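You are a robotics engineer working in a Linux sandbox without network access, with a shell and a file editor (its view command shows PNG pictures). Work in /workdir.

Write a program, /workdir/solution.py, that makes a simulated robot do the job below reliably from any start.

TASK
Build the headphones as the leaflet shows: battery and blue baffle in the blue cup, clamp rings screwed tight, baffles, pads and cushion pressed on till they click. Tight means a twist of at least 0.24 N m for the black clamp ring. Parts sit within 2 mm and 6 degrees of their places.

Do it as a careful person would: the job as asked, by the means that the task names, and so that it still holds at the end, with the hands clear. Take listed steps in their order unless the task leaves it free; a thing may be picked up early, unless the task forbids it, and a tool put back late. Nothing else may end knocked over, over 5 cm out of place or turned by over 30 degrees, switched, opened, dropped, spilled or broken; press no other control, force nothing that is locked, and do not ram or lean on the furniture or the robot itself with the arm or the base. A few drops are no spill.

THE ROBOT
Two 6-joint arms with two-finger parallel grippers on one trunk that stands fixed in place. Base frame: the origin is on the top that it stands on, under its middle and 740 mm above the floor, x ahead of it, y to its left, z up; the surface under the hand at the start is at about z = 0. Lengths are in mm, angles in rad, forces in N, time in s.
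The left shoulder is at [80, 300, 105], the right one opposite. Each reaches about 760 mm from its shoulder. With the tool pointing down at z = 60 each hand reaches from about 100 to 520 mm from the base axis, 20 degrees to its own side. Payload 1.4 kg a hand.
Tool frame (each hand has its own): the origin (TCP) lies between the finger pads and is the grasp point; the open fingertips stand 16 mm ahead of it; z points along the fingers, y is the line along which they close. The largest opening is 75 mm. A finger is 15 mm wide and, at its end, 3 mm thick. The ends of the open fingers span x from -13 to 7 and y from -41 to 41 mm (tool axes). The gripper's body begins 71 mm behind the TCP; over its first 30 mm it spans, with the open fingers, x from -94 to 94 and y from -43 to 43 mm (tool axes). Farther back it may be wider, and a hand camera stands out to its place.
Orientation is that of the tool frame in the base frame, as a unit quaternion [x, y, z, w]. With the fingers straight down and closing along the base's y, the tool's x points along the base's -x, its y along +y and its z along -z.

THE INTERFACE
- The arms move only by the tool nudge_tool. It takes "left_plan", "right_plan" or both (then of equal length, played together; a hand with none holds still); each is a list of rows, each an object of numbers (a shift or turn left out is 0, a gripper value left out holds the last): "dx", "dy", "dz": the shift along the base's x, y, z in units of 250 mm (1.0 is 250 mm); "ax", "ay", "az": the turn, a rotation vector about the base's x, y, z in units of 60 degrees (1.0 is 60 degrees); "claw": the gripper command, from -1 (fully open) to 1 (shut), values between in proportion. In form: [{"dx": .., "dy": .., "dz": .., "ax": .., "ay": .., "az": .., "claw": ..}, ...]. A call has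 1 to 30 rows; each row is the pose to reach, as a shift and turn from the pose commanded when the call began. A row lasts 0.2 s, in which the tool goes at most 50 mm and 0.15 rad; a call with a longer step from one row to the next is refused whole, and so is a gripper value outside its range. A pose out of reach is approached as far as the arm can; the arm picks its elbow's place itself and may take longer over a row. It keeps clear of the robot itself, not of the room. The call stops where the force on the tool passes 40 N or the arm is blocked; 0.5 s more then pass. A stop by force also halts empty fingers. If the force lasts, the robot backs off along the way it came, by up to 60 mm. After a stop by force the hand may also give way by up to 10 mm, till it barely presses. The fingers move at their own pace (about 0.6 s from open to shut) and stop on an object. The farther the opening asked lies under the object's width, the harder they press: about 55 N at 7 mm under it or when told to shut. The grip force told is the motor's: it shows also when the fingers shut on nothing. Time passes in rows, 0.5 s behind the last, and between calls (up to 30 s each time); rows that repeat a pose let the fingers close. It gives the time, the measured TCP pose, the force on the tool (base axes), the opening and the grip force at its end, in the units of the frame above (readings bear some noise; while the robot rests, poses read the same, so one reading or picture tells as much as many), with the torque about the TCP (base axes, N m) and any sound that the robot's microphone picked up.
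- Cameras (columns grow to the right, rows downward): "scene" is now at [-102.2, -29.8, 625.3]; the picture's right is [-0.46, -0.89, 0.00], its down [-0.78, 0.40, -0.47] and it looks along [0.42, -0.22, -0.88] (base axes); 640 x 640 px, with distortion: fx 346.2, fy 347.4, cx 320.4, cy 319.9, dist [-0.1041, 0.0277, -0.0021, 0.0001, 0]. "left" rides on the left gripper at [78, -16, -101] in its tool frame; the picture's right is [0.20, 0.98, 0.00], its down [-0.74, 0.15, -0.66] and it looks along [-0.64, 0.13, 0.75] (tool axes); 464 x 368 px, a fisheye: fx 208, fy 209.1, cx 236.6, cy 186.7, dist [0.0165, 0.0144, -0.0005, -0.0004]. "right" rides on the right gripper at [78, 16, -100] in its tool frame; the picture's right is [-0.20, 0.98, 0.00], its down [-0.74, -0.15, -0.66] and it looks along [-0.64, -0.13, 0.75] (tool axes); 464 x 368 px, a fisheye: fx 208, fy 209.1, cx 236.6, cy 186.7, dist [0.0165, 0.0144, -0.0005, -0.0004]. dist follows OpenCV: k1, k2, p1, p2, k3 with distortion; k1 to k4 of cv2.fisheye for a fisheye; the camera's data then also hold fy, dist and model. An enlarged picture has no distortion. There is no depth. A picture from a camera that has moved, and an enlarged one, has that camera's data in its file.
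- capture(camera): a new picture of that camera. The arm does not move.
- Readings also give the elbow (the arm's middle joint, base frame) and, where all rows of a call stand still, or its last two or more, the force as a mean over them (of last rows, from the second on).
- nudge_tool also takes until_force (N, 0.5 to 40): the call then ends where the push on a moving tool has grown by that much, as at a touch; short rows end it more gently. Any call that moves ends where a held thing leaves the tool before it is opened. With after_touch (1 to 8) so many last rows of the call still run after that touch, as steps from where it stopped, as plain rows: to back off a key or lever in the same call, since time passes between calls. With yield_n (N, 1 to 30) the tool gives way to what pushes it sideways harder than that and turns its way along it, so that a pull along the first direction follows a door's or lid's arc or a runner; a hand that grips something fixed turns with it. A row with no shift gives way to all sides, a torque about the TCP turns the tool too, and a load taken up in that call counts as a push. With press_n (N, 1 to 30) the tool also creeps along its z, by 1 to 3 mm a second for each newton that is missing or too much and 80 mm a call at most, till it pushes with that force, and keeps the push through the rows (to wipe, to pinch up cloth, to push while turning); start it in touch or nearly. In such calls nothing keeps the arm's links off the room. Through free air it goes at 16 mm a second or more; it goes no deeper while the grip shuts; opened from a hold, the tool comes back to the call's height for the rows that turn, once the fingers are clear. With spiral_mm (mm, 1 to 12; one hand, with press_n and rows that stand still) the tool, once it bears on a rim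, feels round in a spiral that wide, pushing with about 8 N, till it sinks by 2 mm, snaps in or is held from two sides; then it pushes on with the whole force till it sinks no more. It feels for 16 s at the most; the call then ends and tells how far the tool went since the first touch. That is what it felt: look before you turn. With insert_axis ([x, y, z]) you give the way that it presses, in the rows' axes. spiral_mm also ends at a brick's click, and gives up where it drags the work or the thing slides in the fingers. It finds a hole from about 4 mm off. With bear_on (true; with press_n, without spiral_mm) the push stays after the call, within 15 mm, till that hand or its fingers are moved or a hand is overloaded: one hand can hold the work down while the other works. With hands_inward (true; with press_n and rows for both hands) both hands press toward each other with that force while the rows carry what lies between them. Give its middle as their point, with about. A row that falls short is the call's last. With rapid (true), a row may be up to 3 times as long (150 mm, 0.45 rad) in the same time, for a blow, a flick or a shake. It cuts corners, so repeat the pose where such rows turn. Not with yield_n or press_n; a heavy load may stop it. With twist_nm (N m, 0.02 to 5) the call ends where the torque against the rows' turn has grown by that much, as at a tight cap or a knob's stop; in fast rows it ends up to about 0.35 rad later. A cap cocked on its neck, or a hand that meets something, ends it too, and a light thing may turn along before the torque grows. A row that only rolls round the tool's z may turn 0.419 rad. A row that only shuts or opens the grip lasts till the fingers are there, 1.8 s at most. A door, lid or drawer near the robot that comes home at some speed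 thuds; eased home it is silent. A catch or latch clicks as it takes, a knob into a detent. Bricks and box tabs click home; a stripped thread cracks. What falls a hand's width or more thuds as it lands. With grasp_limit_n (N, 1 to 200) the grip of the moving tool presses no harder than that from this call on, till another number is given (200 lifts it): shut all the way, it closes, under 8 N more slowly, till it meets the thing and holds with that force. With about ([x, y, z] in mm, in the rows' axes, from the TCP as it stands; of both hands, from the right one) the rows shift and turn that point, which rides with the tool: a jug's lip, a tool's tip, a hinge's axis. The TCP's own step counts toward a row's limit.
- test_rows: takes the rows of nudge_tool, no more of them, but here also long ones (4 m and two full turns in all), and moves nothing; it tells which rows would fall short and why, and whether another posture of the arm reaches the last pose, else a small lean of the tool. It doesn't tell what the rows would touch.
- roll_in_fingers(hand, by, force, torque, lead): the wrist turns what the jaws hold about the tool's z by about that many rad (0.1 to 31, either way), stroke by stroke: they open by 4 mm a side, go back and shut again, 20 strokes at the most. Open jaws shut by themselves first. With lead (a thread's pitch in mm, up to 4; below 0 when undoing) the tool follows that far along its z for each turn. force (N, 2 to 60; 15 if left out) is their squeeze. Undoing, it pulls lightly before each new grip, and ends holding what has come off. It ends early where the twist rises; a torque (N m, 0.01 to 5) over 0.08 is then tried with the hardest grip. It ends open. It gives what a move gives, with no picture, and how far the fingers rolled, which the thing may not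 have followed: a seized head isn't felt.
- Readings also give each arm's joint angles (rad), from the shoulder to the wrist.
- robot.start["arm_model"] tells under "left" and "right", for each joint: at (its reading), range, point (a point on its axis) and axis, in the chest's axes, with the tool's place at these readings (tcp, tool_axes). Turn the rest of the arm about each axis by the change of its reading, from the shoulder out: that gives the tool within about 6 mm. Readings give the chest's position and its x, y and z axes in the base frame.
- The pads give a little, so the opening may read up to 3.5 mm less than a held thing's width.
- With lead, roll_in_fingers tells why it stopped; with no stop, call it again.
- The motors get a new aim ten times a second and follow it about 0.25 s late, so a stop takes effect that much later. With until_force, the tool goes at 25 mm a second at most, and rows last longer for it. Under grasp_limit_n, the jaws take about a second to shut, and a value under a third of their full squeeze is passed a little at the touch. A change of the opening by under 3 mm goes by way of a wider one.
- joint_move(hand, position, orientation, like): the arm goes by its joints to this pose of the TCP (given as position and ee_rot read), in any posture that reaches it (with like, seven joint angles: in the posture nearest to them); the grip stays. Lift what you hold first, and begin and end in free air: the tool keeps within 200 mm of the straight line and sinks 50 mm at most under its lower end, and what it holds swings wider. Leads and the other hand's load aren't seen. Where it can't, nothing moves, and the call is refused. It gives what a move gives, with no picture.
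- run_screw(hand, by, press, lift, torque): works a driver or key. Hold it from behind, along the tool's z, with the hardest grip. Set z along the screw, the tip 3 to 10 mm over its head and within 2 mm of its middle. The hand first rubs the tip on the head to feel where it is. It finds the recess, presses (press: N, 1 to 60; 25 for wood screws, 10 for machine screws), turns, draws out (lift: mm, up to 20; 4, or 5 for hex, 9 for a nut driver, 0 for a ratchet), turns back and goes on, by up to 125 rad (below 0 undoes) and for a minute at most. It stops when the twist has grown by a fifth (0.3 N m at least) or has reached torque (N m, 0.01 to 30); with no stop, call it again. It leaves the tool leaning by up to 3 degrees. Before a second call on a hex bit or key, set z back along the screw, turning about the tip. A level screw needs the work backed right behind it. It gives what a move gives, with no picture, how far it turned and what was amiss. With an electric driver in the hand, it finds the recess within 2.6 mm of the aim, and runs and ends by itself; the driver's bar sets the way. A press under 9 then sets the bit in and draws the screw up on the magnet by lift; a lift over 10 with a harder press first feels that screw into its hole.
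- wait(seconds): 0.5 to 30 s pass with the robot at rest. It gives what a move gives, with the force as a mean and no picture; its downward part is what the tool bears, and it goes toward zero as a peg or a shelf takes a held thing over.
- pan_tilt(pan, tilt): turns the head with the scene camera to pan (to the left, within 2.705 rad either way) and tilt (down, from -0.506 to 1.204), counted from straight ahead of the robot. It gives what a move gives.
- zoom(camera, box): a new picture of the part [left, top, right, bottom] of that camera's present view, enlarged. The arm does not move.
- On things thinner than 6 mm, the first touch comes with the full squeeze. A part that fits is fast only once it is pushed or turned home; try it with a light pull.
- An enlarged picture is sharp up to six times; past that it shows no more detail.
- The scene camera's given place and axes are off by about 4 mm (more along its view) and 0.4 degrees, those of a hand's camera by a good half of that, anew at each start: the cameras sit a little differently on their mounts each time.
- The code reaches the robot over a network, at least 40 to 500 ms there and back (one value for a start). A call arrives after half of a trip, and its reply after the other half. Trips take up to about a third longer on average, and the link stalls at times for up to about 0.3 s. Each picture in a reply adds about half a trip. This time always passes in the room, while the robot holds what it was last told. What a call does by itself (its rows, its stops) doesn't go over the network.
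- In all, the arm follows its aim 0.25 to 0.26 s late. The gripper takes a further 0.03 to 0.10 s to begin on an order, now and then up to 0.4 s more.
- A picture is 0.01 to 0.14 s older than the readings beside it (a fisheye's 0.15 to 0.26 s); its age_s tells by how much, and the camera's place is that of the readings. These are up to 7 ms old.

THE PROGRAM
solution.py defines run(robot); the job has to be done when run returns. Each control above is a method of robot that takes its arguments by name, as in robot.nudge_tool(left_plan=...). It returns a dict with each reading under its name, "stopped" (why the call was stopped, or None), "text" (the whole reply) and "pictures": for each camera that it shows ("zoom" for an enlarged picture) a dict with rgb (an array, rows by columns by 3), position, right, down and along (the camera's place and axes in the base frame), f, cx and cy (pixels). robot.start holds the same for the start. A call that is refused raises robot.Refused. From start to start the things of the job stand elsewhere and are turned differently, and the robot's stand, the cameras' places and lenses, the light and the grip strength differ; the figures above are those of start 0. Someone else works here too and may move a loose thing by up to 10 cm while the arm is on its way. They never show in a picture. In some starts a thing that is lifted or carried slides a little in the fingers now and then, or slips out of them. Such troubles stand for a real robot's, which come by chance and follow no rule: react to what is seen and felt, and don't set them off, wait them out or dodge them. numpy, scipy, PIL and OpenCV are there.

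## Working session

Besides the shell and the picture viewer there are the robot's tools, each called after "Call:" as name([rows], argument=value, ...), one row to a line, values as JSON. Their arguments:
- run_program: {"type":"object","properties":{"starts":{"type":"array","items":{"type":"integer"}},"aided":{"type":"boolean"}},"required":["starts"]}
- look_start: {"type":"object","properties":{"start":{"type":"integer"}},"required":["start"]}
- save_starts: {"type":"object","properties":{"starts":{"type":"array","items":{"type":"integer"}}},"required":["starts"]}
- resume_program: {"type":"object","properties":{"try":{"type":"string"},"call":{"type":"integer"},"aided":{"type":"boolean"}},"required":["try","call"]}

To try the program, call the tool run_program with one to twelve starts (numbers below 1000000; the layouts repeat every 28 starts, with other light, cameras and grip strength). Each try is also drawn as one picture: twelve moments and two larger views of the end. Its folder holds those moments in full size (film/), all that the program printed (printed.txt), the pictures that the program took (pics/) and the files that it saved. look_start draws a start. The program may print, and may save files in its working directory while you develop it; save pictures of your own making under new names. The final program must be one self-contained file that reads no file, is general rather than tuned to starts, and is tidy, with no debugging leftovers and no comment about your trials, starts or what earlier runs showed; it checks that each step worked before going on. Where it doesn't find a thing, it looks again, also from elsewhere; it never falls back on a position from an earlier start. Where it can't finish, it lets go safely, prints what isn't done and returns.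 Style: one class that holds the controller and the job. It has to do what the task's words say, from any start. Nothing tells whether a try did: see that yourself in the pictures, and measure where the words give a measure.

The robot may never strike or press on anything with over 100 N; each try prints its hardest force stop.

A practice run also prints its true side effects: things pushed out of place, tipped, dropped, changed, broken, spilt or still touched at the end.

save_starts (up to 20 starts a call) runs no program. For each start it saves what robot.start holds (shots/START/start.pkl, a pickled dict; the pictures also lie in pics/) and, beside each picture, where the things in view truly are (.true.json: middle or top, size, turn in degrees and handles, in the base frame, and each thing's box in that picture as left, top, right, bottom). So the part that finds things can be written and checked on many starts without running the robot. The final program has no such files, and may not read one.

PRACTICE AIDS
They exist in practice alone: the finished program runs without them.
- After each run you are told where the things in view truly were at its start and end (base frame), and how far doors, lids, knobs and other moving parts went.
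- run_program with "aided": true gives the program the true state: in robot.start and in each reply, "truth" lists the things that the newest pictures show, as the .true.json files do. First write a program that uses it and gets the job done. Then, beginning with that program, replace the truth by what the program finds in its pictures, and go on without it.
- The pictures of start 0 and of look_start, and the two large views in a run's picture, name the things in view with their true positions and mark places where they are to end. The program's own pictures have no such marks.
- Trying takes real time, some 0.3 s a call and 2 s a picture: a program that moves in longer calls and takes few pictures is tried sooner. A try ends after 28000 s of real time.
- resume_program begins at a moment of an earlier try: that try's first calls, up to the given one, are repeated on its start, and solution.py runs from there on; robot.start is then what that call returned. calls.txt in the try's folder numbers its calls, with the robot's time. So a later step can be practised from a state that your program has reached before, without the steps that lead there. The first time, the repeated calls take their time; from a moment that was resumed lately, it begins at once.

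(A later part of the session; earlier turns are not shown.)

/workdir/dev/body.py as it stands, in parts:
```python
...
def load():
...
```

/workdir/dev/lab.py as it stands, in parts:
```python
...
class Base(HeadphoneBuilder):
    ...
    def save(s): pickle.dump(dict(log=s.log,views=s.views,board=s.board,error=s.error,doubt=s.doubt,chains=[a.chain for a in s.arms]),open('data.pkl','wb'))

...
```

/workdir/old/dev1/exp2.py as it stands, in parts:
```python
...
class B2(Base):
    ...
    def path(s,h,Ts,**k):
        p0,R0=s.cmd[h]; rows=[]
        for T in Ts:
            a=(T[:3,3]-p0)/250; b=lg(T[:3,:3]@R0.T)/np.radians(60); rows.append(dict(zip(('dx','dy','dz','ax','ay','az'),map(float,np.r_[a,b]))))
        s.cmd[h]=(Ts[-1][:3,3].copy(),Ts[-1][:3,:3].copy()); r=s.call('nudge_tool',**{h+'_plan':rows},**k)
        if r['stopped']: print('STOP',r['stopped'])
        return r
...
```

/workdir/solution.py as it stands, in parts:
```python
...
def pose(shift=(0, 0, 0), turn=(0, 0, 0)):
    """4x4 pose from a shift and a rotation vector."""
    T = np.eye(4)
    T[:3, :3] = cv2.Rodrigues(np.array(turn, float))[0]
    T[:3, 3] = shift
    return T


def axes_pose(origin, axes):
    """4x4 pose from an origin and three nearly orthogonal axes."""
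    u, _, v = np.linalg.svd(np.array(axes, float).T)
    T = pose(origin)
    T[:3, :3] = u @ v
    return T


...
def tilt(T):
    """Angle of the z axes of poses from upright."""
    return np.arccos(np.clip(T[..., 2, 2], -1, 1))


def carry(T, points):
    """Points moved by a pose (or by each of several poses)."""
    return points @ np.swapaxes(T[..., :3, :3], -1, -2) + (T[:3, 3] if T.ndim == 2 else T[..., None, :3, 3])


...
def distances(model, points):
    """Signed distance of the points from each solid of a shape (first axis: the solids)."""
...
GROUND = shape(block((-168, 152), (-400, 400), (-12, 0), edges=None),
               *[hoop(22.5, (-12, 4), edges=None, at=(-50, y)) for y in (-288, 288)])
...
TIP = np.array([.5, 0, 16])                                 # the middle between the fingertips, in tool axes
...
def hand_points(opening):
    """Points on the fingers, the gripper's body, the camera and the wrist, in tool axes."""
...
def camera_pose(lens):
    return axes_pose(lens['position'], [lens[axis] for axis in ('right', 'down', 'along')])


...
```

View /tmp/a.png

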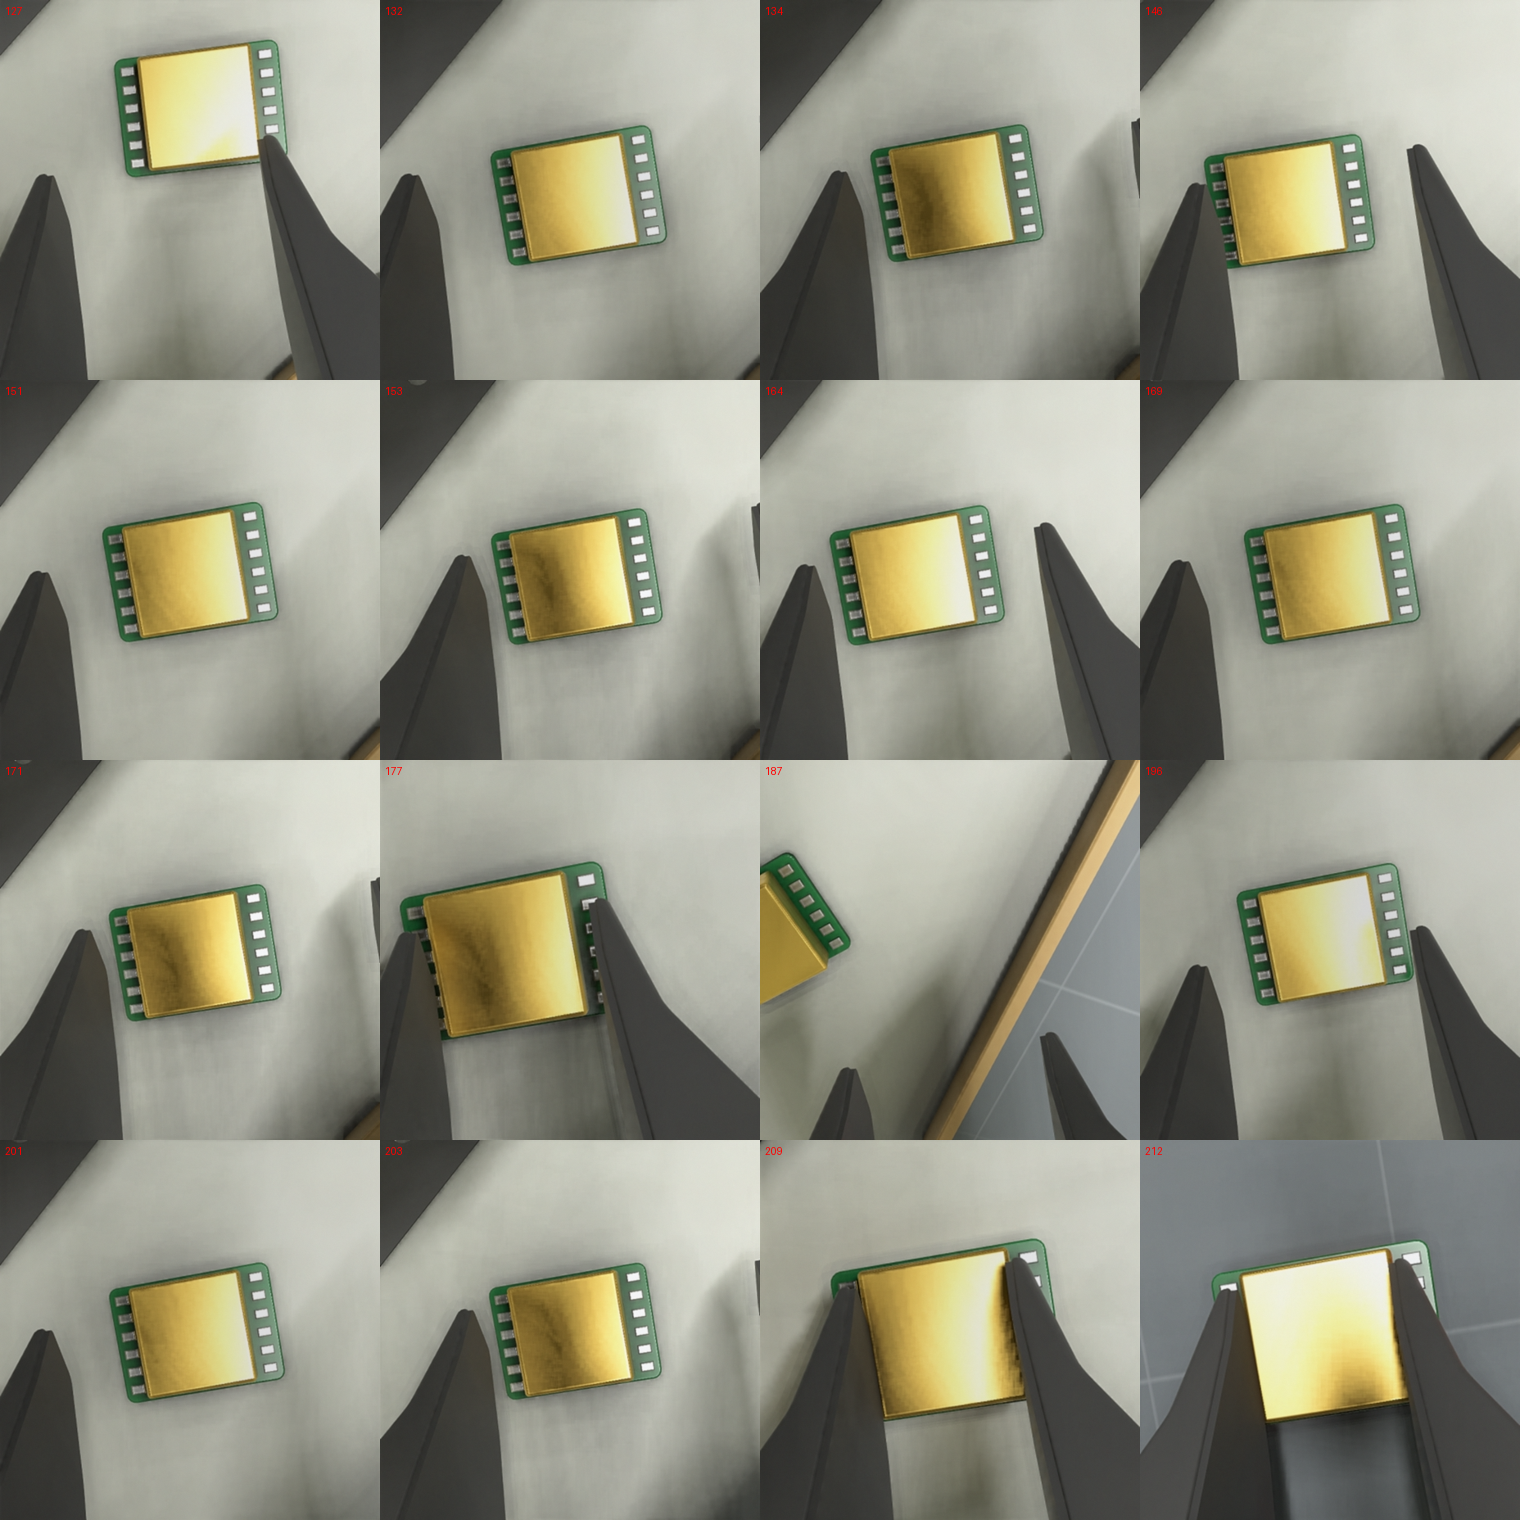

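```bash
cd /workdir; cat > /tmp/t1.py <<'E'
import json, numpy as np, pickle
from solution import *
import solution as S
np.set_printoptions(precision=1, suppress=True, linewidth=160)
def lens(n, kind='zoom'):
    d=json.load(open(f'runs/046_start189/pics/{n:03d}_{kind}.json'))
    d={k:(np.array(v) if isinstance(v,list) else v) for k,v in d.items()}
    return d
mount=axes_pose([78,16,-100],[[-.2,.98,0],[-.74,-.15,-.66],[-.64,-.13,.75]])
for n in 134,153,171,177,203,209:
    d=lens(n); T=camera_pose(d)@inv(mount)
    print(n,'tcp',T[:3,3],'x',T[:3,0].round(2).tolist(),'y',T[:3,1].round(2).tolist(),'z',T[:3,2].round(2).tolist(),'tilt',tilt(T@pose(turn=(pi,0,0))).round(2))
d=lens(171); T=camera_pose(d)@inv(mount)
# put tip at module's grip point
T[:3,3]+= np.array([136,-364,5.2+2]) - carry(T,TIP)
P=carry(T,hand_points(56))
low=P[P[:,2].argsort()][:25]
print(np.c_[low, hand_points(56)[P[:,2].argsort()][:25]])
board=pose((358,-135,12))
g=distances(GROUND, carry(inv(board),P))[0]
k=g.argsort()[:8]; print(np.c_[g[k],P[k],hand_points(56)[k]])
E
PYTHONPATH=$PYTHONPATH:dev:. python3 /tmp/t1.py; cat dev/stub.py; sed -n 1,200p dev/lab.py
```

```text
134 tcp [ 145.9 -358.6   33. ] x [-0.63, 0.52, 0.57] y [0.64, 0.77, 0.01] z [-0.43, 0.37, -0.82] tilt 0.61
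153 tcp [ 147.4 -357.2   33. ] x [-0.62, 0.54, 0.57] y [0.66, 0.75, 0.01] z [-0.42, 0.38, -0.82] tilt 0.6
171 tcp [ 148.9 -353.6   31.9] x [-0.63, 0.53, 0.57] y [0.65, 0.76, 0.01] z [-0.43, 0.38, -0.82] tilt 0.61
177 tcp [ 145.8 -360.9   30.2] x [-0.61, 0.56, 0.56] y [0.66, 0.75, -0.04] z [-0.44, 0.35, -0.83] tilt 0.6
203 tcp [ 149.6 -352.7   31.9] x [-0.63, 0.53, 0.57] y [0.65, 0.76, 0.01] z [-0.42, 0.38, -0.82] tilt 0.6
209 tcp [ 149.  -353.9   46.1] x [-0.63, 0.52, 0.57] y [0.64, 0.76, 0.01] z [-0.43, 0.37, -0.82] tilt 0.61
[[ 119.3 -390.4    3.6   -5.   -31.    16. ]
 [ 121.2 -388.2    3.7   -5.   -28.    16. ]
 [ 157.7 -345.6    4.4   -5.    28.    16. ]
 [ 159.6 -343.4    4.4   -5.    31.    16. ]
 [ 121.9 -393.4    4.6   -7.6  -31.5   13. ]
 [ 124.2 -390.7    4.6   -7.6  -28.    13. ]
 [ 160.6 -348.2    5.4   -7.6   28.    13. ]
 [ 162.9 -345.5    5.4   -7.6   31.5   13. ]
 [ 125.3 -397.3    5.8  -11.2  -32.3    9. ]
 [ 128.1 -394.1    5.9  -11.2  -28.     9. ]
 [ 164.5 -351.6    6.6  -11.2   28.     9. ]
 [ 167.3 -348.3    6.7  -11.2   32.3    9. ]
 [ 115.8 -387.5    6.8    0.5  -31.    16. ]
 [ 117.8 -385.3    6.8    0.5  -28.    16. ]
 [ 129.6 -402.2    7.4  -15.6  -33.2    4. ]
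 [ 133.  -398.3    7.5  -15.6  -28.     4. ]
 [ 154.2 -342.7    7.6    0.5   28.    16. ]
 [ 156.2 -340.5    7.6    0.5   31.    16. ]
 [ 169.4 -355.8    8.2  -15.6   28.     4. ]
 [ 172.8 -351.9    8.2  -15.6   33.2    4. ]
 [ 117.5 -389.7    8.6   -0.6  -31.5   13. ]
 [ 119.8 -387.     8.6   -0.6  -28.    13. ]
 [ 134.6 -408.3    9.3  -20.8  -34.5   -2. ]
 [ 138.9 -403.4    9.3  -20.8  -28.    -2. ]
 [ 156.2 -344.5    9.4   -0.6   28.    13. ]]
[[   0.7  190.  -359.6   12.7  -27.9   38.5  -10. ]
 [   3.7  193.  -376.1   15.7  -36.7   28.   -20. ]
 [   3.9  203.  -364.3   15.9  -36.7   43.5  -20. ]
 [   4.9  190.8 -480.9   16.9  -90.   -53.   -60. ]
 [   6.2  259.8 -400.5   18.2  -90.    53.   -60. ]
 [   6.8  185.3 -355.7   17.   -20.5   38.5  -10. ]
 [   6.9  183.2 -367.6   12.6  -27.9   28.   -10. ]
 [   8.1  206.7 -387.9   20.1  -49.    28.   -34. ]]
import os,sys; os.environ['OMP_NUM_THREADS']=os.environ['OPENBLAS_NUM_THREADS']='1'; sys.path.insert(0,'/workdir/dev')
from lab import lab_run
def run(robot): lab_run(robot)
from core import *
import time,traceback
NAMES={'battery':'battery','module':'module','felt':'felt','blue baffle':'blue baffle','red baffle':'red baffle','driver':'driver','grille':'grille','clamp':'ring','ear pad':'pad','cushion':'cushion'}
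D6=np.array([1,1,1,57.3,57.3,57.3])
def kind_of(t): return next((n for k,n in NAMES.items() if k in t['name']),None)
def true_pose(t):
    n=kind_of(t); return pose(t['centre'])@yaw(np.radians(t['yaw'])+(pi/2 if n=='cushion' else 0))@pose(-KINDS[n].middle)
class Base(HeadphoneBuilder):
    def __init__(s,robot):
        s.start_log(robot); super().__init__(robot)
    def start_log(s,robot):
        s.log=[]; s.views=[]; s.truth=robot.start.get('truth'); s.n=int(os.getcwd().split('start')[-1].split('_')[0]); s.f=open('log.txt','w'); s.tag=''
    def p(s,*a): print('[%d %.0f]'%(len(s.log),s.readings['time_s']),*a,file=s.f,flush=True)
    def call(s,c,**k):
        r=super().call(c,**k)
        if r.get('truth'): s.truth=r['truth']
        s.log.append(dict(c=c,k=k,r={a:b for a,b in r.items() if a!='pictures'},q=[a.q for a in s.arms],aim=[a.aim for a in s.arms]))
        known=('taken','time_s','left_','right_','chest','head','text','pictures','truth','stopped')
        ex={a:b for a,b in r.items() if not a.startswith(known) and 'joints allow' not in a and 'times; it has' not in a}
        if c!='test_rows' and (ex or r.get('stopped')): s.p('  !',c,r.get('stopped'),ex)
        if c=='test_rows' and 'fall short' in r['text']: s.p('  ! test',r['text'][:160])
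        return r
    def picture(s,camera,view,point=None,radius=None):
        v=super().picture(camera,view,point,radius); v.i=len(s.log); v.raw=v.lens['rgb']; s.last_view=v; fn=sys._getframe(2).f_code.co_name
        arm=[a for a in s.arms if a.name==camera]
        s.views.append(dict(i=v.i,cam=camera,pose=v.pose,lens={k:x for k,x in v.lens.items() if k!='rgb'},tag=s.tag,fn=fn,point=point,qs=[a.q for a in s.arms],error=s.error,truth=s.truth,**(dict(q=arm[0].q,tool=s.tool(arm[0]),mount=arm[0].mount,opening=arm[0].opening,held=arm[0].held) if arm else {})))
        return v
    def show(s,v,items,tag=''): cv2.imwrite('v%03d_%s.jpg'%(v.i,tag),drawv(v,items,1,v.rgb.shape[0]!=640)[...,::-1],[1,88])
    def save(s): pickle.dump(dict(log=s.log,views=s.views,board=s.board,error=s.error,doubt=s.doubt,chains=[a.chain for a in s.arms]),open('data.pkl','wb'))

def loadrun(name):
    d='/workdir/runs/'+name; D=Record(**pickle.load(open(d+'/data.pkl','rb'))); D.dir=d; D.n=int(name.split('start')[-1].split('_')[0]); return D
def getv(D,m):
    f=sorted(glob.glob(D.dir+'/pics/*.png'),key=lambda f:int(os.path.basename(f).split('_')[0]))[-len(D.views):][[x['i'] for x in D.views].index(m['i'])]; raw=cv2.imread(f)[...,::-1].copy()
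    v=Record(**m); v.raw=raw; v.lens=dict(v.lens,rgb=raw); v.rgb=cv2.GaussianBlur(raw.astype(np.float32),(0,0),.7); v.blockers=[]; v.softened={}
    if 'tool' in m: v.blockers=[lambda p:hand_distance(carry(inv(m['tool']),p),m['opening'])-.6]
    return v

STATE=('error','doubt','arms','board','leaflet','loose','models','steps','clicked','shunned')
class Lab(Base):
    """the real program with logging, pictures and checkpoints"""
    stop_at=None; patience=5
    @classmethod
    def make(cls,robot):
        if robot.start['time_s']<1: return cls(robot)
        b=cls.__new__(cls); b.start_log(robot); b.robot=robot
        fs=glob.glob('/workdir/runs/*_start%d/ck/*.pkl'%b.n); f=min(fs,key=lambda f:(round(abs(float(os.path.basename(f)[:-4])-robot.start['time_s']),1),-os.path.getmtime(f)))
        st=pickle.load(open(f,'rb')); robot.start.setdefault('pictures',{})['scene']=st.pop('scene'); b.__dict__.update(st); b.read(robot.start); b.p('resumed',f,b.steps[:1]); b.resumed=True
        if 'leaflet' not in st: b.leaflet=b.board@LEAFLET_AT
        for p in b.loose: p.kind=KINDS[p.name]
        return b
    def ck(s):
        os.makedirs('ck',exist_ok=True); st={k:getattr(s,k) for k in STATE}; st['scene']={'position':s.robot.start['pictures']['scene']['position']}
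        pickle.dump(st,open('ck/%.1f.pkl'%s.readings['time_s'],'wb'))
    def attempt(s,action,*a):
        if action.__name__=='prepare' and getattr(s,'resumed',0): return
        if s.stop_at is not None and len(STEPS)-len(s.steps)>=s.stop_at and a: raise Setback('stop_at')
        if a: s.call('wait',seconds=.5); s.ck()
        s.p('STEP',action.__name__,*a,'cpu %.0f'%time.process_time()); s.tag=str(a[0] if a else '')
        n=[0]
        def act(*a):
            try: return action(*a)
            except TROUBLES as e:
                if not isinstance(e,Setback): s.p('BUG',traceback.format_exc()[-900:])
                s.p('SETBACK',e,[f.name for f in traceback.extract_tb(e.__traceback__)][2:-1]); n[0]+=1
                if n[0]>=s.patience: raise KeyError('patience')
                raise
        return super().attempt(act,*a)
    def near(s,name,p,r=60): return [(t['centre'],t['tilt']) for t in s.truth or [] if kind_of(t)==name and norm(np.array(t['centre'][:2])-p[:2])<r]
    def fit_frame(s,v,g): r=super().fit_frame(v,g); s.p('frame',r[0][:2,3],'%.2f %.2f'%(np.degrees(np.arctan2(r[0][1,0],r[0][0,0])),r[1])); return r
    def survey(s,w):
        n=len(s.views); super().survey(w); s.p('survey',len(s.views)-n,'views; missing',{k:s.missing(k) for k in KINDS if s.missing(k)},[(p.name,round(float(p.merit),2)) for p in s.loose if p.merit<1.4])
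    def find_fingers(s,arm): m=arm.mount; r=super().find_fingers(arm); s.p('fingers',arm.name,r,change(m,arm.mount)[:3],'%.2f'%arm.fingers); return r
    def fix(s,arm,v,*a):
        place=min(PLACES,key=lambda p:norm((s.place_pose(p)-s.tool(arm))[:2,3])); wide=v.lens.get('model')=='fisheye'
        T=inv(s.place_pose(place))@s.tool(arm); r=super().fix(arm,v,*a); d=change(T,inv(s.place_pose(place))@s.tool(arm))*D6
        s.p(' fix','W' if wide else 'c',place,r,'%.2f %d'%(LAST[0].score,LAST[0].count),d[:3].round(1),'%.1f'%norm(d[3:]),'F',(s.error[30:]*[1,1,57.3]).round(1))
        s.views[-1].update(fixed=v.pose,frame=s.frame_pose(),left=len(s.steps))
        if wide or not arm.part: s.show(v,[(frame_shape(s.models),s.frame_pose())],'fix')
        return r
    def see(s,arm,part):
        P=part.pose; n=len(s.views); s.first=None
        try: r=super().see(arm,part); s.p(' see',part.name,arm.name,'%.2f'%LAST[0].score,(change(P,r)*D6).round(1),'tilt %.0f'%np.degrees(tilt(r)),'dz %.1f'%(r-s.rest(part.kind,r))[2,3]); s.views[-1].update(name=part.name,found=r,guess=P); s.show(s.last_view,[(part.kind.model,r)],'see'); return r
        except Setback: s.p(' see FAILED',part.name,middle(part),s.near(part.name,middle(part),150)); raise
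    def approach(s,part,goal):
        o,seen,stop=r=super().approach(part,goal); s.p(' option',o.arm.name,'cost %.1f pick %.1f pitch %.2f'%(o.cost,o.pick,tilt(o.hold@pose(turn=(pi,0,0)))),'at',middle(part).round(),'stop',None if stop is None else stop[:3,3].round()); return r
    def lift(s,a):
        H=a.held; part=a.part; super().lift(a); s.p(' held %.2f'%LAST[0].score,(change(H,a.held)*D6).round(1),a.opening); s.views[-1].update(name=part.name,found=s.tool(a)@a.held); s.show(s.last_view,[(part.kind.model,s.tool(a)@a.held)],'held')
    def check_hold(s,arm,v):
        H=arm.held
        try: super().check_hold(arm,v)
        finally:
            s.hold_score=LAST[0].score
            if arm.held is not H: s.p(' SLID',(change(H,arm.held)*D6).round(1))
    def sight(s,arm,place,share):
        try: T=super().sight(arm,place,share); s.p(' off %.2f'%s.hold_score,(change(T@arm.held,s.tool(arm)@arm.held)*D6).round(1)); return T
        finally: v=s.last_view; v.blockers=v.blockers[:1]; s.show(v,[(arm.part.kind.model,s.tool(arm)@arm.held)],'sight')
    def examine(s,arm,part,place,share):
        r=super().examine(arm,part,place,share); K=part.kind; S=aligned(K,s.place_pose(place)@K.seat,part.pose)
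        s.p('EXAMINE',part.name,r,'%.2f'%LAST[0].score,(change(S,part.pose)*D6).round(1),s.near(part.name,S[:3,3])); s.show(s.last_view,[(K.model,part.pose)],'exam'); return r
    def grip_ring(s,arm,place,share):
        r=super().grip_ring(arm,place,share); s.p(' ring',arm.name,arm.opening,[(t['name'][:6],t['centre'],t['yaw']) for t in s.truth or [] if ('clamp' in t['name'] or 'baffle' in t['name']) and norm(np.array(t['centre'][:2])-s.place_pose(place)[:2,3])<30]); return r
    def follow(s,arm,path,*a,**k):
        q=arm.q; r=super().follow(arm,path,*a,**k)
        if 'twist_nm' in k: s.p(' stroke',k['twist_nm'],r,'dq6 %.2f'%(arm.q[5]-q[5]),s.readings[arm.name+'_torque'],s.readings[arm.name+'_force'])
        return r
import core
LAST=[None]; _fit=core.fit
def _logged(*a,**k): LAST[0]=_fit(*a,**k); return LAST[0]
core.fit=_logged
def lab_run(robot,stop_at=None,cls=Lab):
    b=cls.make(robot); b.stop_at=stop_at
    try: b.build()
    except Exception: b.p(traceback.format_exc()[-1200:])
    finally:
        b.p('END cpu %.0f'%time.process_time(),b.steps[:1]); b.save(); robot.pan_tilt(pan=2.5,tilt=-.5)
```

```bash
cd /workdir; for s in 190 186 184; do echo == $s; cat runs/046_start$s/printed.txt; echo; done; grep -n "LEVER" src/*.py | head -3; awk '{printf "%s:%s:%s ", $1,$2,substr($4,1,2)} END{print ""}' runs/046_start190/calls.txt | tr ' ' '\n' | sed -n '560,900p' | tr '\n' ' '
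```

```text
== 190
battery (blue): seated within 0.1 mm and 0 degrees
module (red): seated within 0.4 mm and 0 degrees
Trying anew, as the felt is not where it was.
felt (red): seated within 1.1 mm and 0 degrees
felt (blue): seated within 0.2 mm and 0 degrees
blue baffle (blue): clicked in
red baffle (red): clicked in
driver (red): seated within 0.2 mm and 0 degrees
driver (blue): seated within 0.3 mm and 0 degrees
grille (blue): seated within 0.9 mm and 0 degrees
grille (red): seated within 0.4 mm and 0 degrees
ring (red): seated within 0.1 mm and 0 degrees
screw (red): tight, meets 0.35 N m
ring (blue): seated within 0.0 mm and 0 degrees
Trying anew, as a clamp ring does not get tight.
screw (blue): tight, meets 0.35 N m
pad (blue): clicked in
pad (red): clicked in
cushion (band): clicked in
The headphones are built.

== 186
battery (blue): seated within 0.8 mm and 1 degrees
Trying anew, as the module is not where it was.
Trying anew, as the module is not where it was.
Trying anew, as the module is not where it was.
Trying anew, as the module is not where it was.
module (red): seated within 1.7 mm and 1 degrees
Trying anew, as the felt is not where it was.
felt (red): seated within 0.8 mm and 0 degrees
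felt (blue): seated within 0.6 mm and 0 degrees
blue baffle (blue): clicked in
red baffle (red): clicked in
driver (red): seated within 0.4 mm and 0 degrees
driver (blue): seated within 0.4 mm and 0 degrees
grille (blue): seated within 0.8 mm and 0 degrees
grille (red): seated within 1.1 mm and 0 degrees
ring (red): seated within 0.1 mm and 0 degrees
screw (red): tight, meets 0.35 N m
ring (blue): seated within 0.1 mm and 0 degrees
screw (blue): tight, meets 0.35 N m
pad (blue): clicked in
pad (red): clicked in
cushion (band): clicked in
The headphones are built.

== 184
battery (blue): seated within 0.2 mm and 0 degrees
module (red): seated within 0.3 mm and 0 degrees
felt (red): seated within 0.7 mm and 0 degrees
felt (blue): seated within 0.6 mm and 0 degrees
blue baffle (blue): clicked in
red baffle (red): clicked in
driver (red): seated within 0.4 mm and 0 degrees
driver (blue): seated within 0.3 mm and 0 degrees
grille (blue): seated within 0.4 mm and 0 degrees
grille (red): seated within 1.4 mm and 0 degrees
ring (red): seated within 1.5 mm and 0 degrees
screw (red): tight, meets 0.35 N m
ring (blue): seated within 0.2 mm and 0 degrees
screw (blue): tight, meets 0.35 N m
pad (blue): clicked in
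pad (red): clicked in
Trying anew, as the cushion is not in the fingers.
Trying anew, as the right arm stopped short: stopped in row 14 (right hand): the held thing left the tool; the commanded pose is now the measured one.
Trying anew, as the cushion is not where it was.
Trying anew, as no sure grip on the cushion.
cushion (band): clicked in
The headphones are built.

src/40_kin.py:6:LEVER = np.array([1, 1, 1, 150, 150, 150])                  # weighs turns against shifts
src/40_kin.py:62:        miss, slope = change(here, T) * LEVER, slope * LEVER[:, None]
src/50_arm.py:158:        count = int(norm(step * LEVER) / speed * 1.5) + 1
560:1002.2:nu 561:1003.4:nu 562:1004.6:nu 563:1007.2:nu 564:1007.4:zo 565:1008.8:nu 566:1009.9:nu 567:1011.5:nu 568:1012.7:nu 569:1020.2:nu 570:1021.4:nu 571:1022.6:nu 572:1025.1:nu 573:1025.6:zo 574:1026.9:nu 575:1028.1:nu 576:1029.3:nu 577:1030.8:nu 578:1032.0:nu 579:1034.3:nu 580:1035.5:nu 581:1036.7:nu 582:1038.2:nu 583:1038.5:zo 584:1040.0:nu 585:1041.5:nu 586:1042.7:nu 587:1050.7:nu 588:1051.9:nu 589:1053.3:nu 590:1055.9:nu 591:1056.2:zo 592:1057.5:nu 593:1058.7:nu 594:1059.8:nu 595:1061.6:nu 596:1062.8:nu 597:1064.4:nu 598:1065.6:nu 599:1066.7:nu 600:1068.1:nu 601:1068.4:zo 602:1069.6:nu 603:1071.2:nu 604:1072.4:nu 605:1080.4:nu 606:1081.5:nu 607:1083.0:nu 608:1085.6:nu 609:1085.8:zo 610:1087.2:nu 611:1088.8:nu 612:1090.0:nu 613:1092.5:nu 614:1093.7:nu 615:1094.9:nu 616:1096.8:nu 617:1098.0:nu 618:1099.8:nu 619:1100.8:jo 620:1101.9:nu 621:1102.2:te 622:1103.6:nu 623:1103.8:ca 624:1104.4:zo 625:1107.1:nu 626:1108.3:nu 627:1109.4:nu 628:1111.0:nu 629:1112.2:nu 630:1113.4:nu 631:1114.6:nu 632:1115.8:nu 633:1116.9:nu 634:1117.2:zo 635:1118.7:nu 636:1119.9:nu 637:1121.1:nu 638:1122.7:nu 639:1123.8:nu 640:1127.7:nu 641:1128.8:nu 642:1130.0:nu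 643:1132.2:nu 644:1133.1:jo 645:1133.5:ca 646:1134.1:zo 647:1135.9:nu 648:1136.1:te 649:1138.9:nu 650:1139.2:zo 651:1141.7:nu 652:1141.9:zo 653:1145.0:nu 654:1146.2:nu 655:1147.4:nu 656:1148.5:nu 657:1150.3:nu 658:1150.6:zo 659:1151.1:te 660:1154.7:nu 661:1154.9:ca 662:1155.5:zo 663:1157.4:nu 664:1157.7:zo 665:1164.9:nu 666:1168.6:nu 667:1169.8:nu 668:1171.0:nu 669:1173.3:nu 670:1174.7:nu 671:1175.2:te 672:1181.0:nu 673:1182.2:nu 674:1182.4:te 675:1188.2:nu 676:1188.5:zo 677:1191.0:nu 678:1191.3:zo 679:1194.0:nu 680:1195.2:nu 681:1197.0:nu 682:1197.3:zo 683:1197.7:te 684:1200.7:nu 685:1201.0:ca 686:1201.5:zo 687:1203.1:nu 688:1203.4:zo 689:1210.6:nu 690:1214.3:nu 691:1215.5:nu 692:1217.0:nu 693:1219.4:nu 694:1220.8:nu 695:1224.4:nu 696:1224.7:te 697:1231.5:nu 698:1232.6:nu 699:1232.9:zo 700:1236.2:nu 701:1236.5:zo 702:1242.3:nu 703:1243.5:nu 704:1244.6:nu 705:1245.8:nu 706:1247.6:nu 707:1247.8:zo 708:1248.3:te 709:1250.9:nu 710:1251.1:zo 711:1253.5:nu 712:1254.8:nu 713:1256.2:nu 714:1257.4:nu 715:1258.5:nu 716:1261.0:nu 717:1262.4:nu 718:1267.0:te 719:1270.3:nu 720:1271.5:nu 721:1271.8:te 722:1278.6:nu 723:1281.4:nu 724:1281.7:zo 725:1284.8:nu 726:1285.0:zo 727:1288.7:nu 728:1289.8:nu 729:1291.0:nu 730:1292.4:nu 731:1294.2:nu 732:1294.4:zo 733:1295.0:te 734:1298.9:nu 735:1299.2:ca 736:1299.9:zo 737:1301.4:nu 738:1301.7:ca 739:1302.3:zo 740:1304.1:nu 741:1305.7:nu 742:1307.5:nu 743:1314.3:nu 744:1317.3:nu 745:1318.5:nu 746:1319.6:nu 747:1322.0:nu 748:1323.4:nu 749:1325.2:nu 750:1326.2:jo 751:1326.5:te 752:1333.3:nu 753:1335.7:nu  
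```

```bash
cd /workdir; python3 - <<'E'
rows=[l.split() for l in open('runs/046_start190/calls.txt')]
t=[float(r[1]) for r in rows]
line=''
for k in range(395,650):
    n=rows[k][3]
    if n in('zoom','capture','joint_move','test_rows'): 
        if n=='zoom': print(line); line=f'{k+1} t={t[k]:.0f} '
        else: line+=n[:2]+' '
    else: line+=f'{t[k]-t[k-1]:.1f} '
print(line)
E
grep -h "stroke" runs/045_start17[0-2]/log.txt | awk '{print $4,$5,$7}' | tr '\n' ';'; echo; for r in runs/045_start*; do grep -E "stroke|STEP screw" $r/log.txt | awk '/STEP/{printf "\n%s: ", $5; next}{printf "%s%s%s ", ($4=="0.35"?"P":""),$7,($5=="True"?"*":"")}'; done
```

```text
6.0 ca 
398 t=685 2.8 1.2 1.6 1.1 6.0 1.2 1.1 6.2 
407 t=707 1.3 1.2 1.5 1.3 6.1 1.2 1.2 6.2 
416 t=727 1.2 1.6 1.2 6.0 1.1 1.5 6.2 
424 t=746 1.3 1.2 1.1 1.6 1.2 6.0 1.2 1.1 6.3 
434 t=767 1.2 1.6 1.2 6.8 1.2 1.1 6.2 
442 t=787 1.3 1.1 1.2 1.6 1.1 3.1 1.1 1.2 2.0 
452 t=801 1.5 1.5 1.2 7.7 1.2 1.1 2.6 
460 t=818 1.3 1.1 1.2 1.6 1.2 1.3 1.1 1.5 1.2 
470 t=830 1.3 1.1 1.6 1.4 2.2 1.2 1.2 2.1 jo ca 
481 t=844 te 3.4 
484 t=848 2.5 
486 t=851 2.8 1.2 1.1 1.7 1.8 
492 t=860 te 2.5 ca 
496 t=864 2.0 
498 t=866 7.3 5.6 
501 t=879 1.7 1.2 2.4 1.1 
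506 t=886 1.6 te 2.6 ca 
511 t=891 2.6 1.6 1.1 6.0 1.2 1.2 6.2 
519 t=911 1.2 1.2 1.5 1.2 6.2 1.2 1.1 6.2 
528 t=932 1.3 1.6 1.1 6.0 1.2 1.2 6.2 
536 t=950 1.2 1.2 1.5 1.2 6.1 1.1 1.2 6.2 
545 t=970 1.2 1.2 1.6 1.1 7.2 1.2 1.5 6.2 
554 t=992 1.3 1.1 1.2 1.6 1.2 3.9 1.2 1.2 2.6 
564 t=1007 1.4 1.1 1.6 1.2 7.5 1.2 1.2 2.5 
573 t=1026 1.3 1.2 1.2 1.5 1.2 2.3 1.2 1.2 1.5 
583 t=1038 1.5 1.5 1.2 8.0 1.2 1.4 2.6 
591 t=1056 1.3 1.2 1.1 1.8 1.2 1.6 1.2 1.1 1.4 
601 t=1068 1.2 1.6 1.2 8.0 1.1 1.5 2.6 
609 t=1086 1.4 1.6 1.2 2.5 1.2 1.2 1.9 1.2 1.8 jo 1.1 te 1.4 ca 
624 t=1104 2.7 1.2 1.1 1.6 1.2 1.2 1.2 1.2 1.1 
634 t=1117 1.5 1.2 1.2 1.6 1.1 3.9 1.1 1.2 2.2 jo ca 
646 t=1134 1.8 te 2.8 
650 t=1139 
0.4 False 2.36;0.4 False 2.37;0.4 False 2.37;0.4 False 2.36;0.4 False 2.35;0.4 True 0.57;0.35 True 0.41;0.4 False -2.32;0.4 False -2.31;0.4 False -2.32;0.4 False -2.32;0.4 False -2.29;0.4 True -0.70;0.35 True -0.17;0.4 False 2.26;0.4 False 2.27;0.4 False 2.27;0.4 False 2.27;0.4 False 2.25;0.4 True 0.63;0.35 True 0.22;0.4 False 2.34;0.4 False 2.33;0.4 False 2.34;0.4 False 2.33;0.4 False 2.32;0.4 True 0.85;0.35 True 0.47;0.4 False 2.36;0.4 False 2.36;0.4 False 2.37;0.4 False 2.37;0.4 False 2.35;0.4 True 0.51;0.35 True 0.22;0.4 False -2.30;0.4 False -2.29;0.4 False -2.30;0.4 False -2.30;0.4 False -2.27;0.4 True -0.49;0.35 True -0.02;

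red: 2.22 2.23 2.24 2.23 2.22 0.66* P0.68 0.40* P0.21* 
blue: 2.27 2.27 2.26 2.27 2.26 0.84* P0.18* 
red: 2.36 2.37 2.37 2.36 2.35 0.57* P0.41* 
blue: -2.32 -2.31 -2.32 -2.32 -2.29 -0.70* P-0.17* 
red: 2.26 2.27 2.27 2.27 2.25 0.63* P0.22* 
blue: 2.34 2.33 2.34 2.33 2.32 0.85* P0.47* 
red: 2.36 2.36 2.37 2.37 2.35 0.51* P0.22* 
blue: -2.30 -2.29 -2.30 -2.30 -2.27 -0.49* P-0.02* 
red: 2.35 2.35 2.34 2.35 2.35 0.77* P0.72 0.05* P0.15* 
blue: -2.33 -2.34 -2.33 -2.34 -2.32 -0.43* P-0.71 -0.28* P-0.71 -0.09* P-0.23* 
red: 2.31 2.32 2.31 2.31 2.30 0.73* P0.70 0.32* P0.25* 
blue: -2.35 -2.35 -2.36 -2.36 -2.34 -0.52* P-0.23* 
red: 2.32 2.32 2.33 2.32 2.31 0.73* P0.19* 
blue: -2.34 -2.35 -2.35 -2.35 -2.33 -0.89* P-0.18* 
red: -2.33 -2.33 -2.33 -2.33 -2.31 -0.38* P-0.15* 
blue: -2.26 -2.25 -2.26 -2.25 -2.25 -0.41* P-0.03* 
red: 2.25 2.25 2.25 2.25 2.23 0.34* P0.68 0.19* P0.68 0.03* P0.03* 
blue: 2.29 2.29 2.30 2.29 2.28 0.67* P0.26* 
red: 2.37 2.38 2.38 2.37 2.36 0.44* P0.26* 
blue: -2.30 -2.30 -2.30 -2.30 -2.30 -0.49* P-0.69 -0.05* P-0.03* 
red: -2.37 -2.37 -2.37 -2.37 -2.36 -0.91* P-0.72 -0.85* P-0.04* 
blue: -2.30 -2.30 -2.31 -2.30 -2.29 -1.01* P-0.56* 
red: 2.37 2.37 2.37 2.37 2.35 0.45* P0.03* 
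blue: -2.33 -2.32 -2.33 -2.33 -2.31 -0.46* P-0.31* 
```

```bash
cd /workdir; python3 - <<'E'
import json,glob,os
from PIL import Image, ImageDraw
fs=[f for f in sorted(glob.glob('/workdir/runs/046_start186/pics/*.png')) if 100<int(os.path.basename(f)[:3])<260]
print([os.path.basename(f)[:-4] for f in fs])
fs=fs[4:52]
W=230
out=Image.new('RGB',(W*8,W*6))
for k,f in enumerate(fs):
    im=Image.open(f).convert('RGB').resize((W,W))
    d=json.load(open(f[:-3]+'json'))
    ImageDraw.Draw(im).text((5,5),os.path.basename(f)[:-4]+str([round(x) for x in d['position']]),fill=(255,0,0))
    out.paste(im,((k%8)*W,(k//8)*W))
out.save('/tmp/a.png')
E
python3 -c "
import json
d=json.load(open('/workdir/shots/18/pics/000_scene.true.json'))
for t in (d if isinstance(d,list) else d.get('things',d)): print(t['name'],t['centre'],t['tilt'])"
```

```text
['101_right', '106_zoom', '109_zoom', '112_zoom', '117_zoom', '120_right', '121_zoom', '124_zoom', '126_zoom', '130_zoom', '133_zoom', '139_zoom', '140_zoom', '146_scene', '147_zoom', '148_zoom', '149_zoom', '151_zoom', '152_zoom', '153_zoom', '156_right', '160_right', '163_right', '170_left', '178_right', '183_right', '187_right', '195_zoom', '196_left', '204_scene', '205_zoom', '206_zoom', '207_zoom', '209_zoom', '210_zoom', '211_zoom', '214_right', '217_right', '220_right', '228_left', '236_right', '240_right', '245_right', '252_zoom', '253_left']
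pouch battery [228.0, -85.0, 17.0] 0
radio module [116.0, -111.0, 5.0] 0
felt disc [178.0, -229.0, 12.0] 22
gold driver [276.0, 149.0, 20.0] 0
steel grille [308.0, 53.0, 19.0] 0
felt disc [436.0, -515.0, 16.0] 0
gold driver [134.0, -491.0, 8.0] 0
steel grille [308.0, -523.0, 19.0] 0
blue baffle [138.0, -9.0, 6.0] 0
black clamp ring [360.0, 147.0, 20.0] 0
brown ear pad [434.0, -45.0, 27.0] 0
red baffle [238.0, -634.0, 18.0] 0
black clamp ring [437.0, -607.0, 20.0] 0
brown ear pad [427.0, -412.0, 27.0] 0
headband cushion [499.0, -598.0, 28.0] 0
headphone frame [358.0, -235.0, 28.0] 0
```

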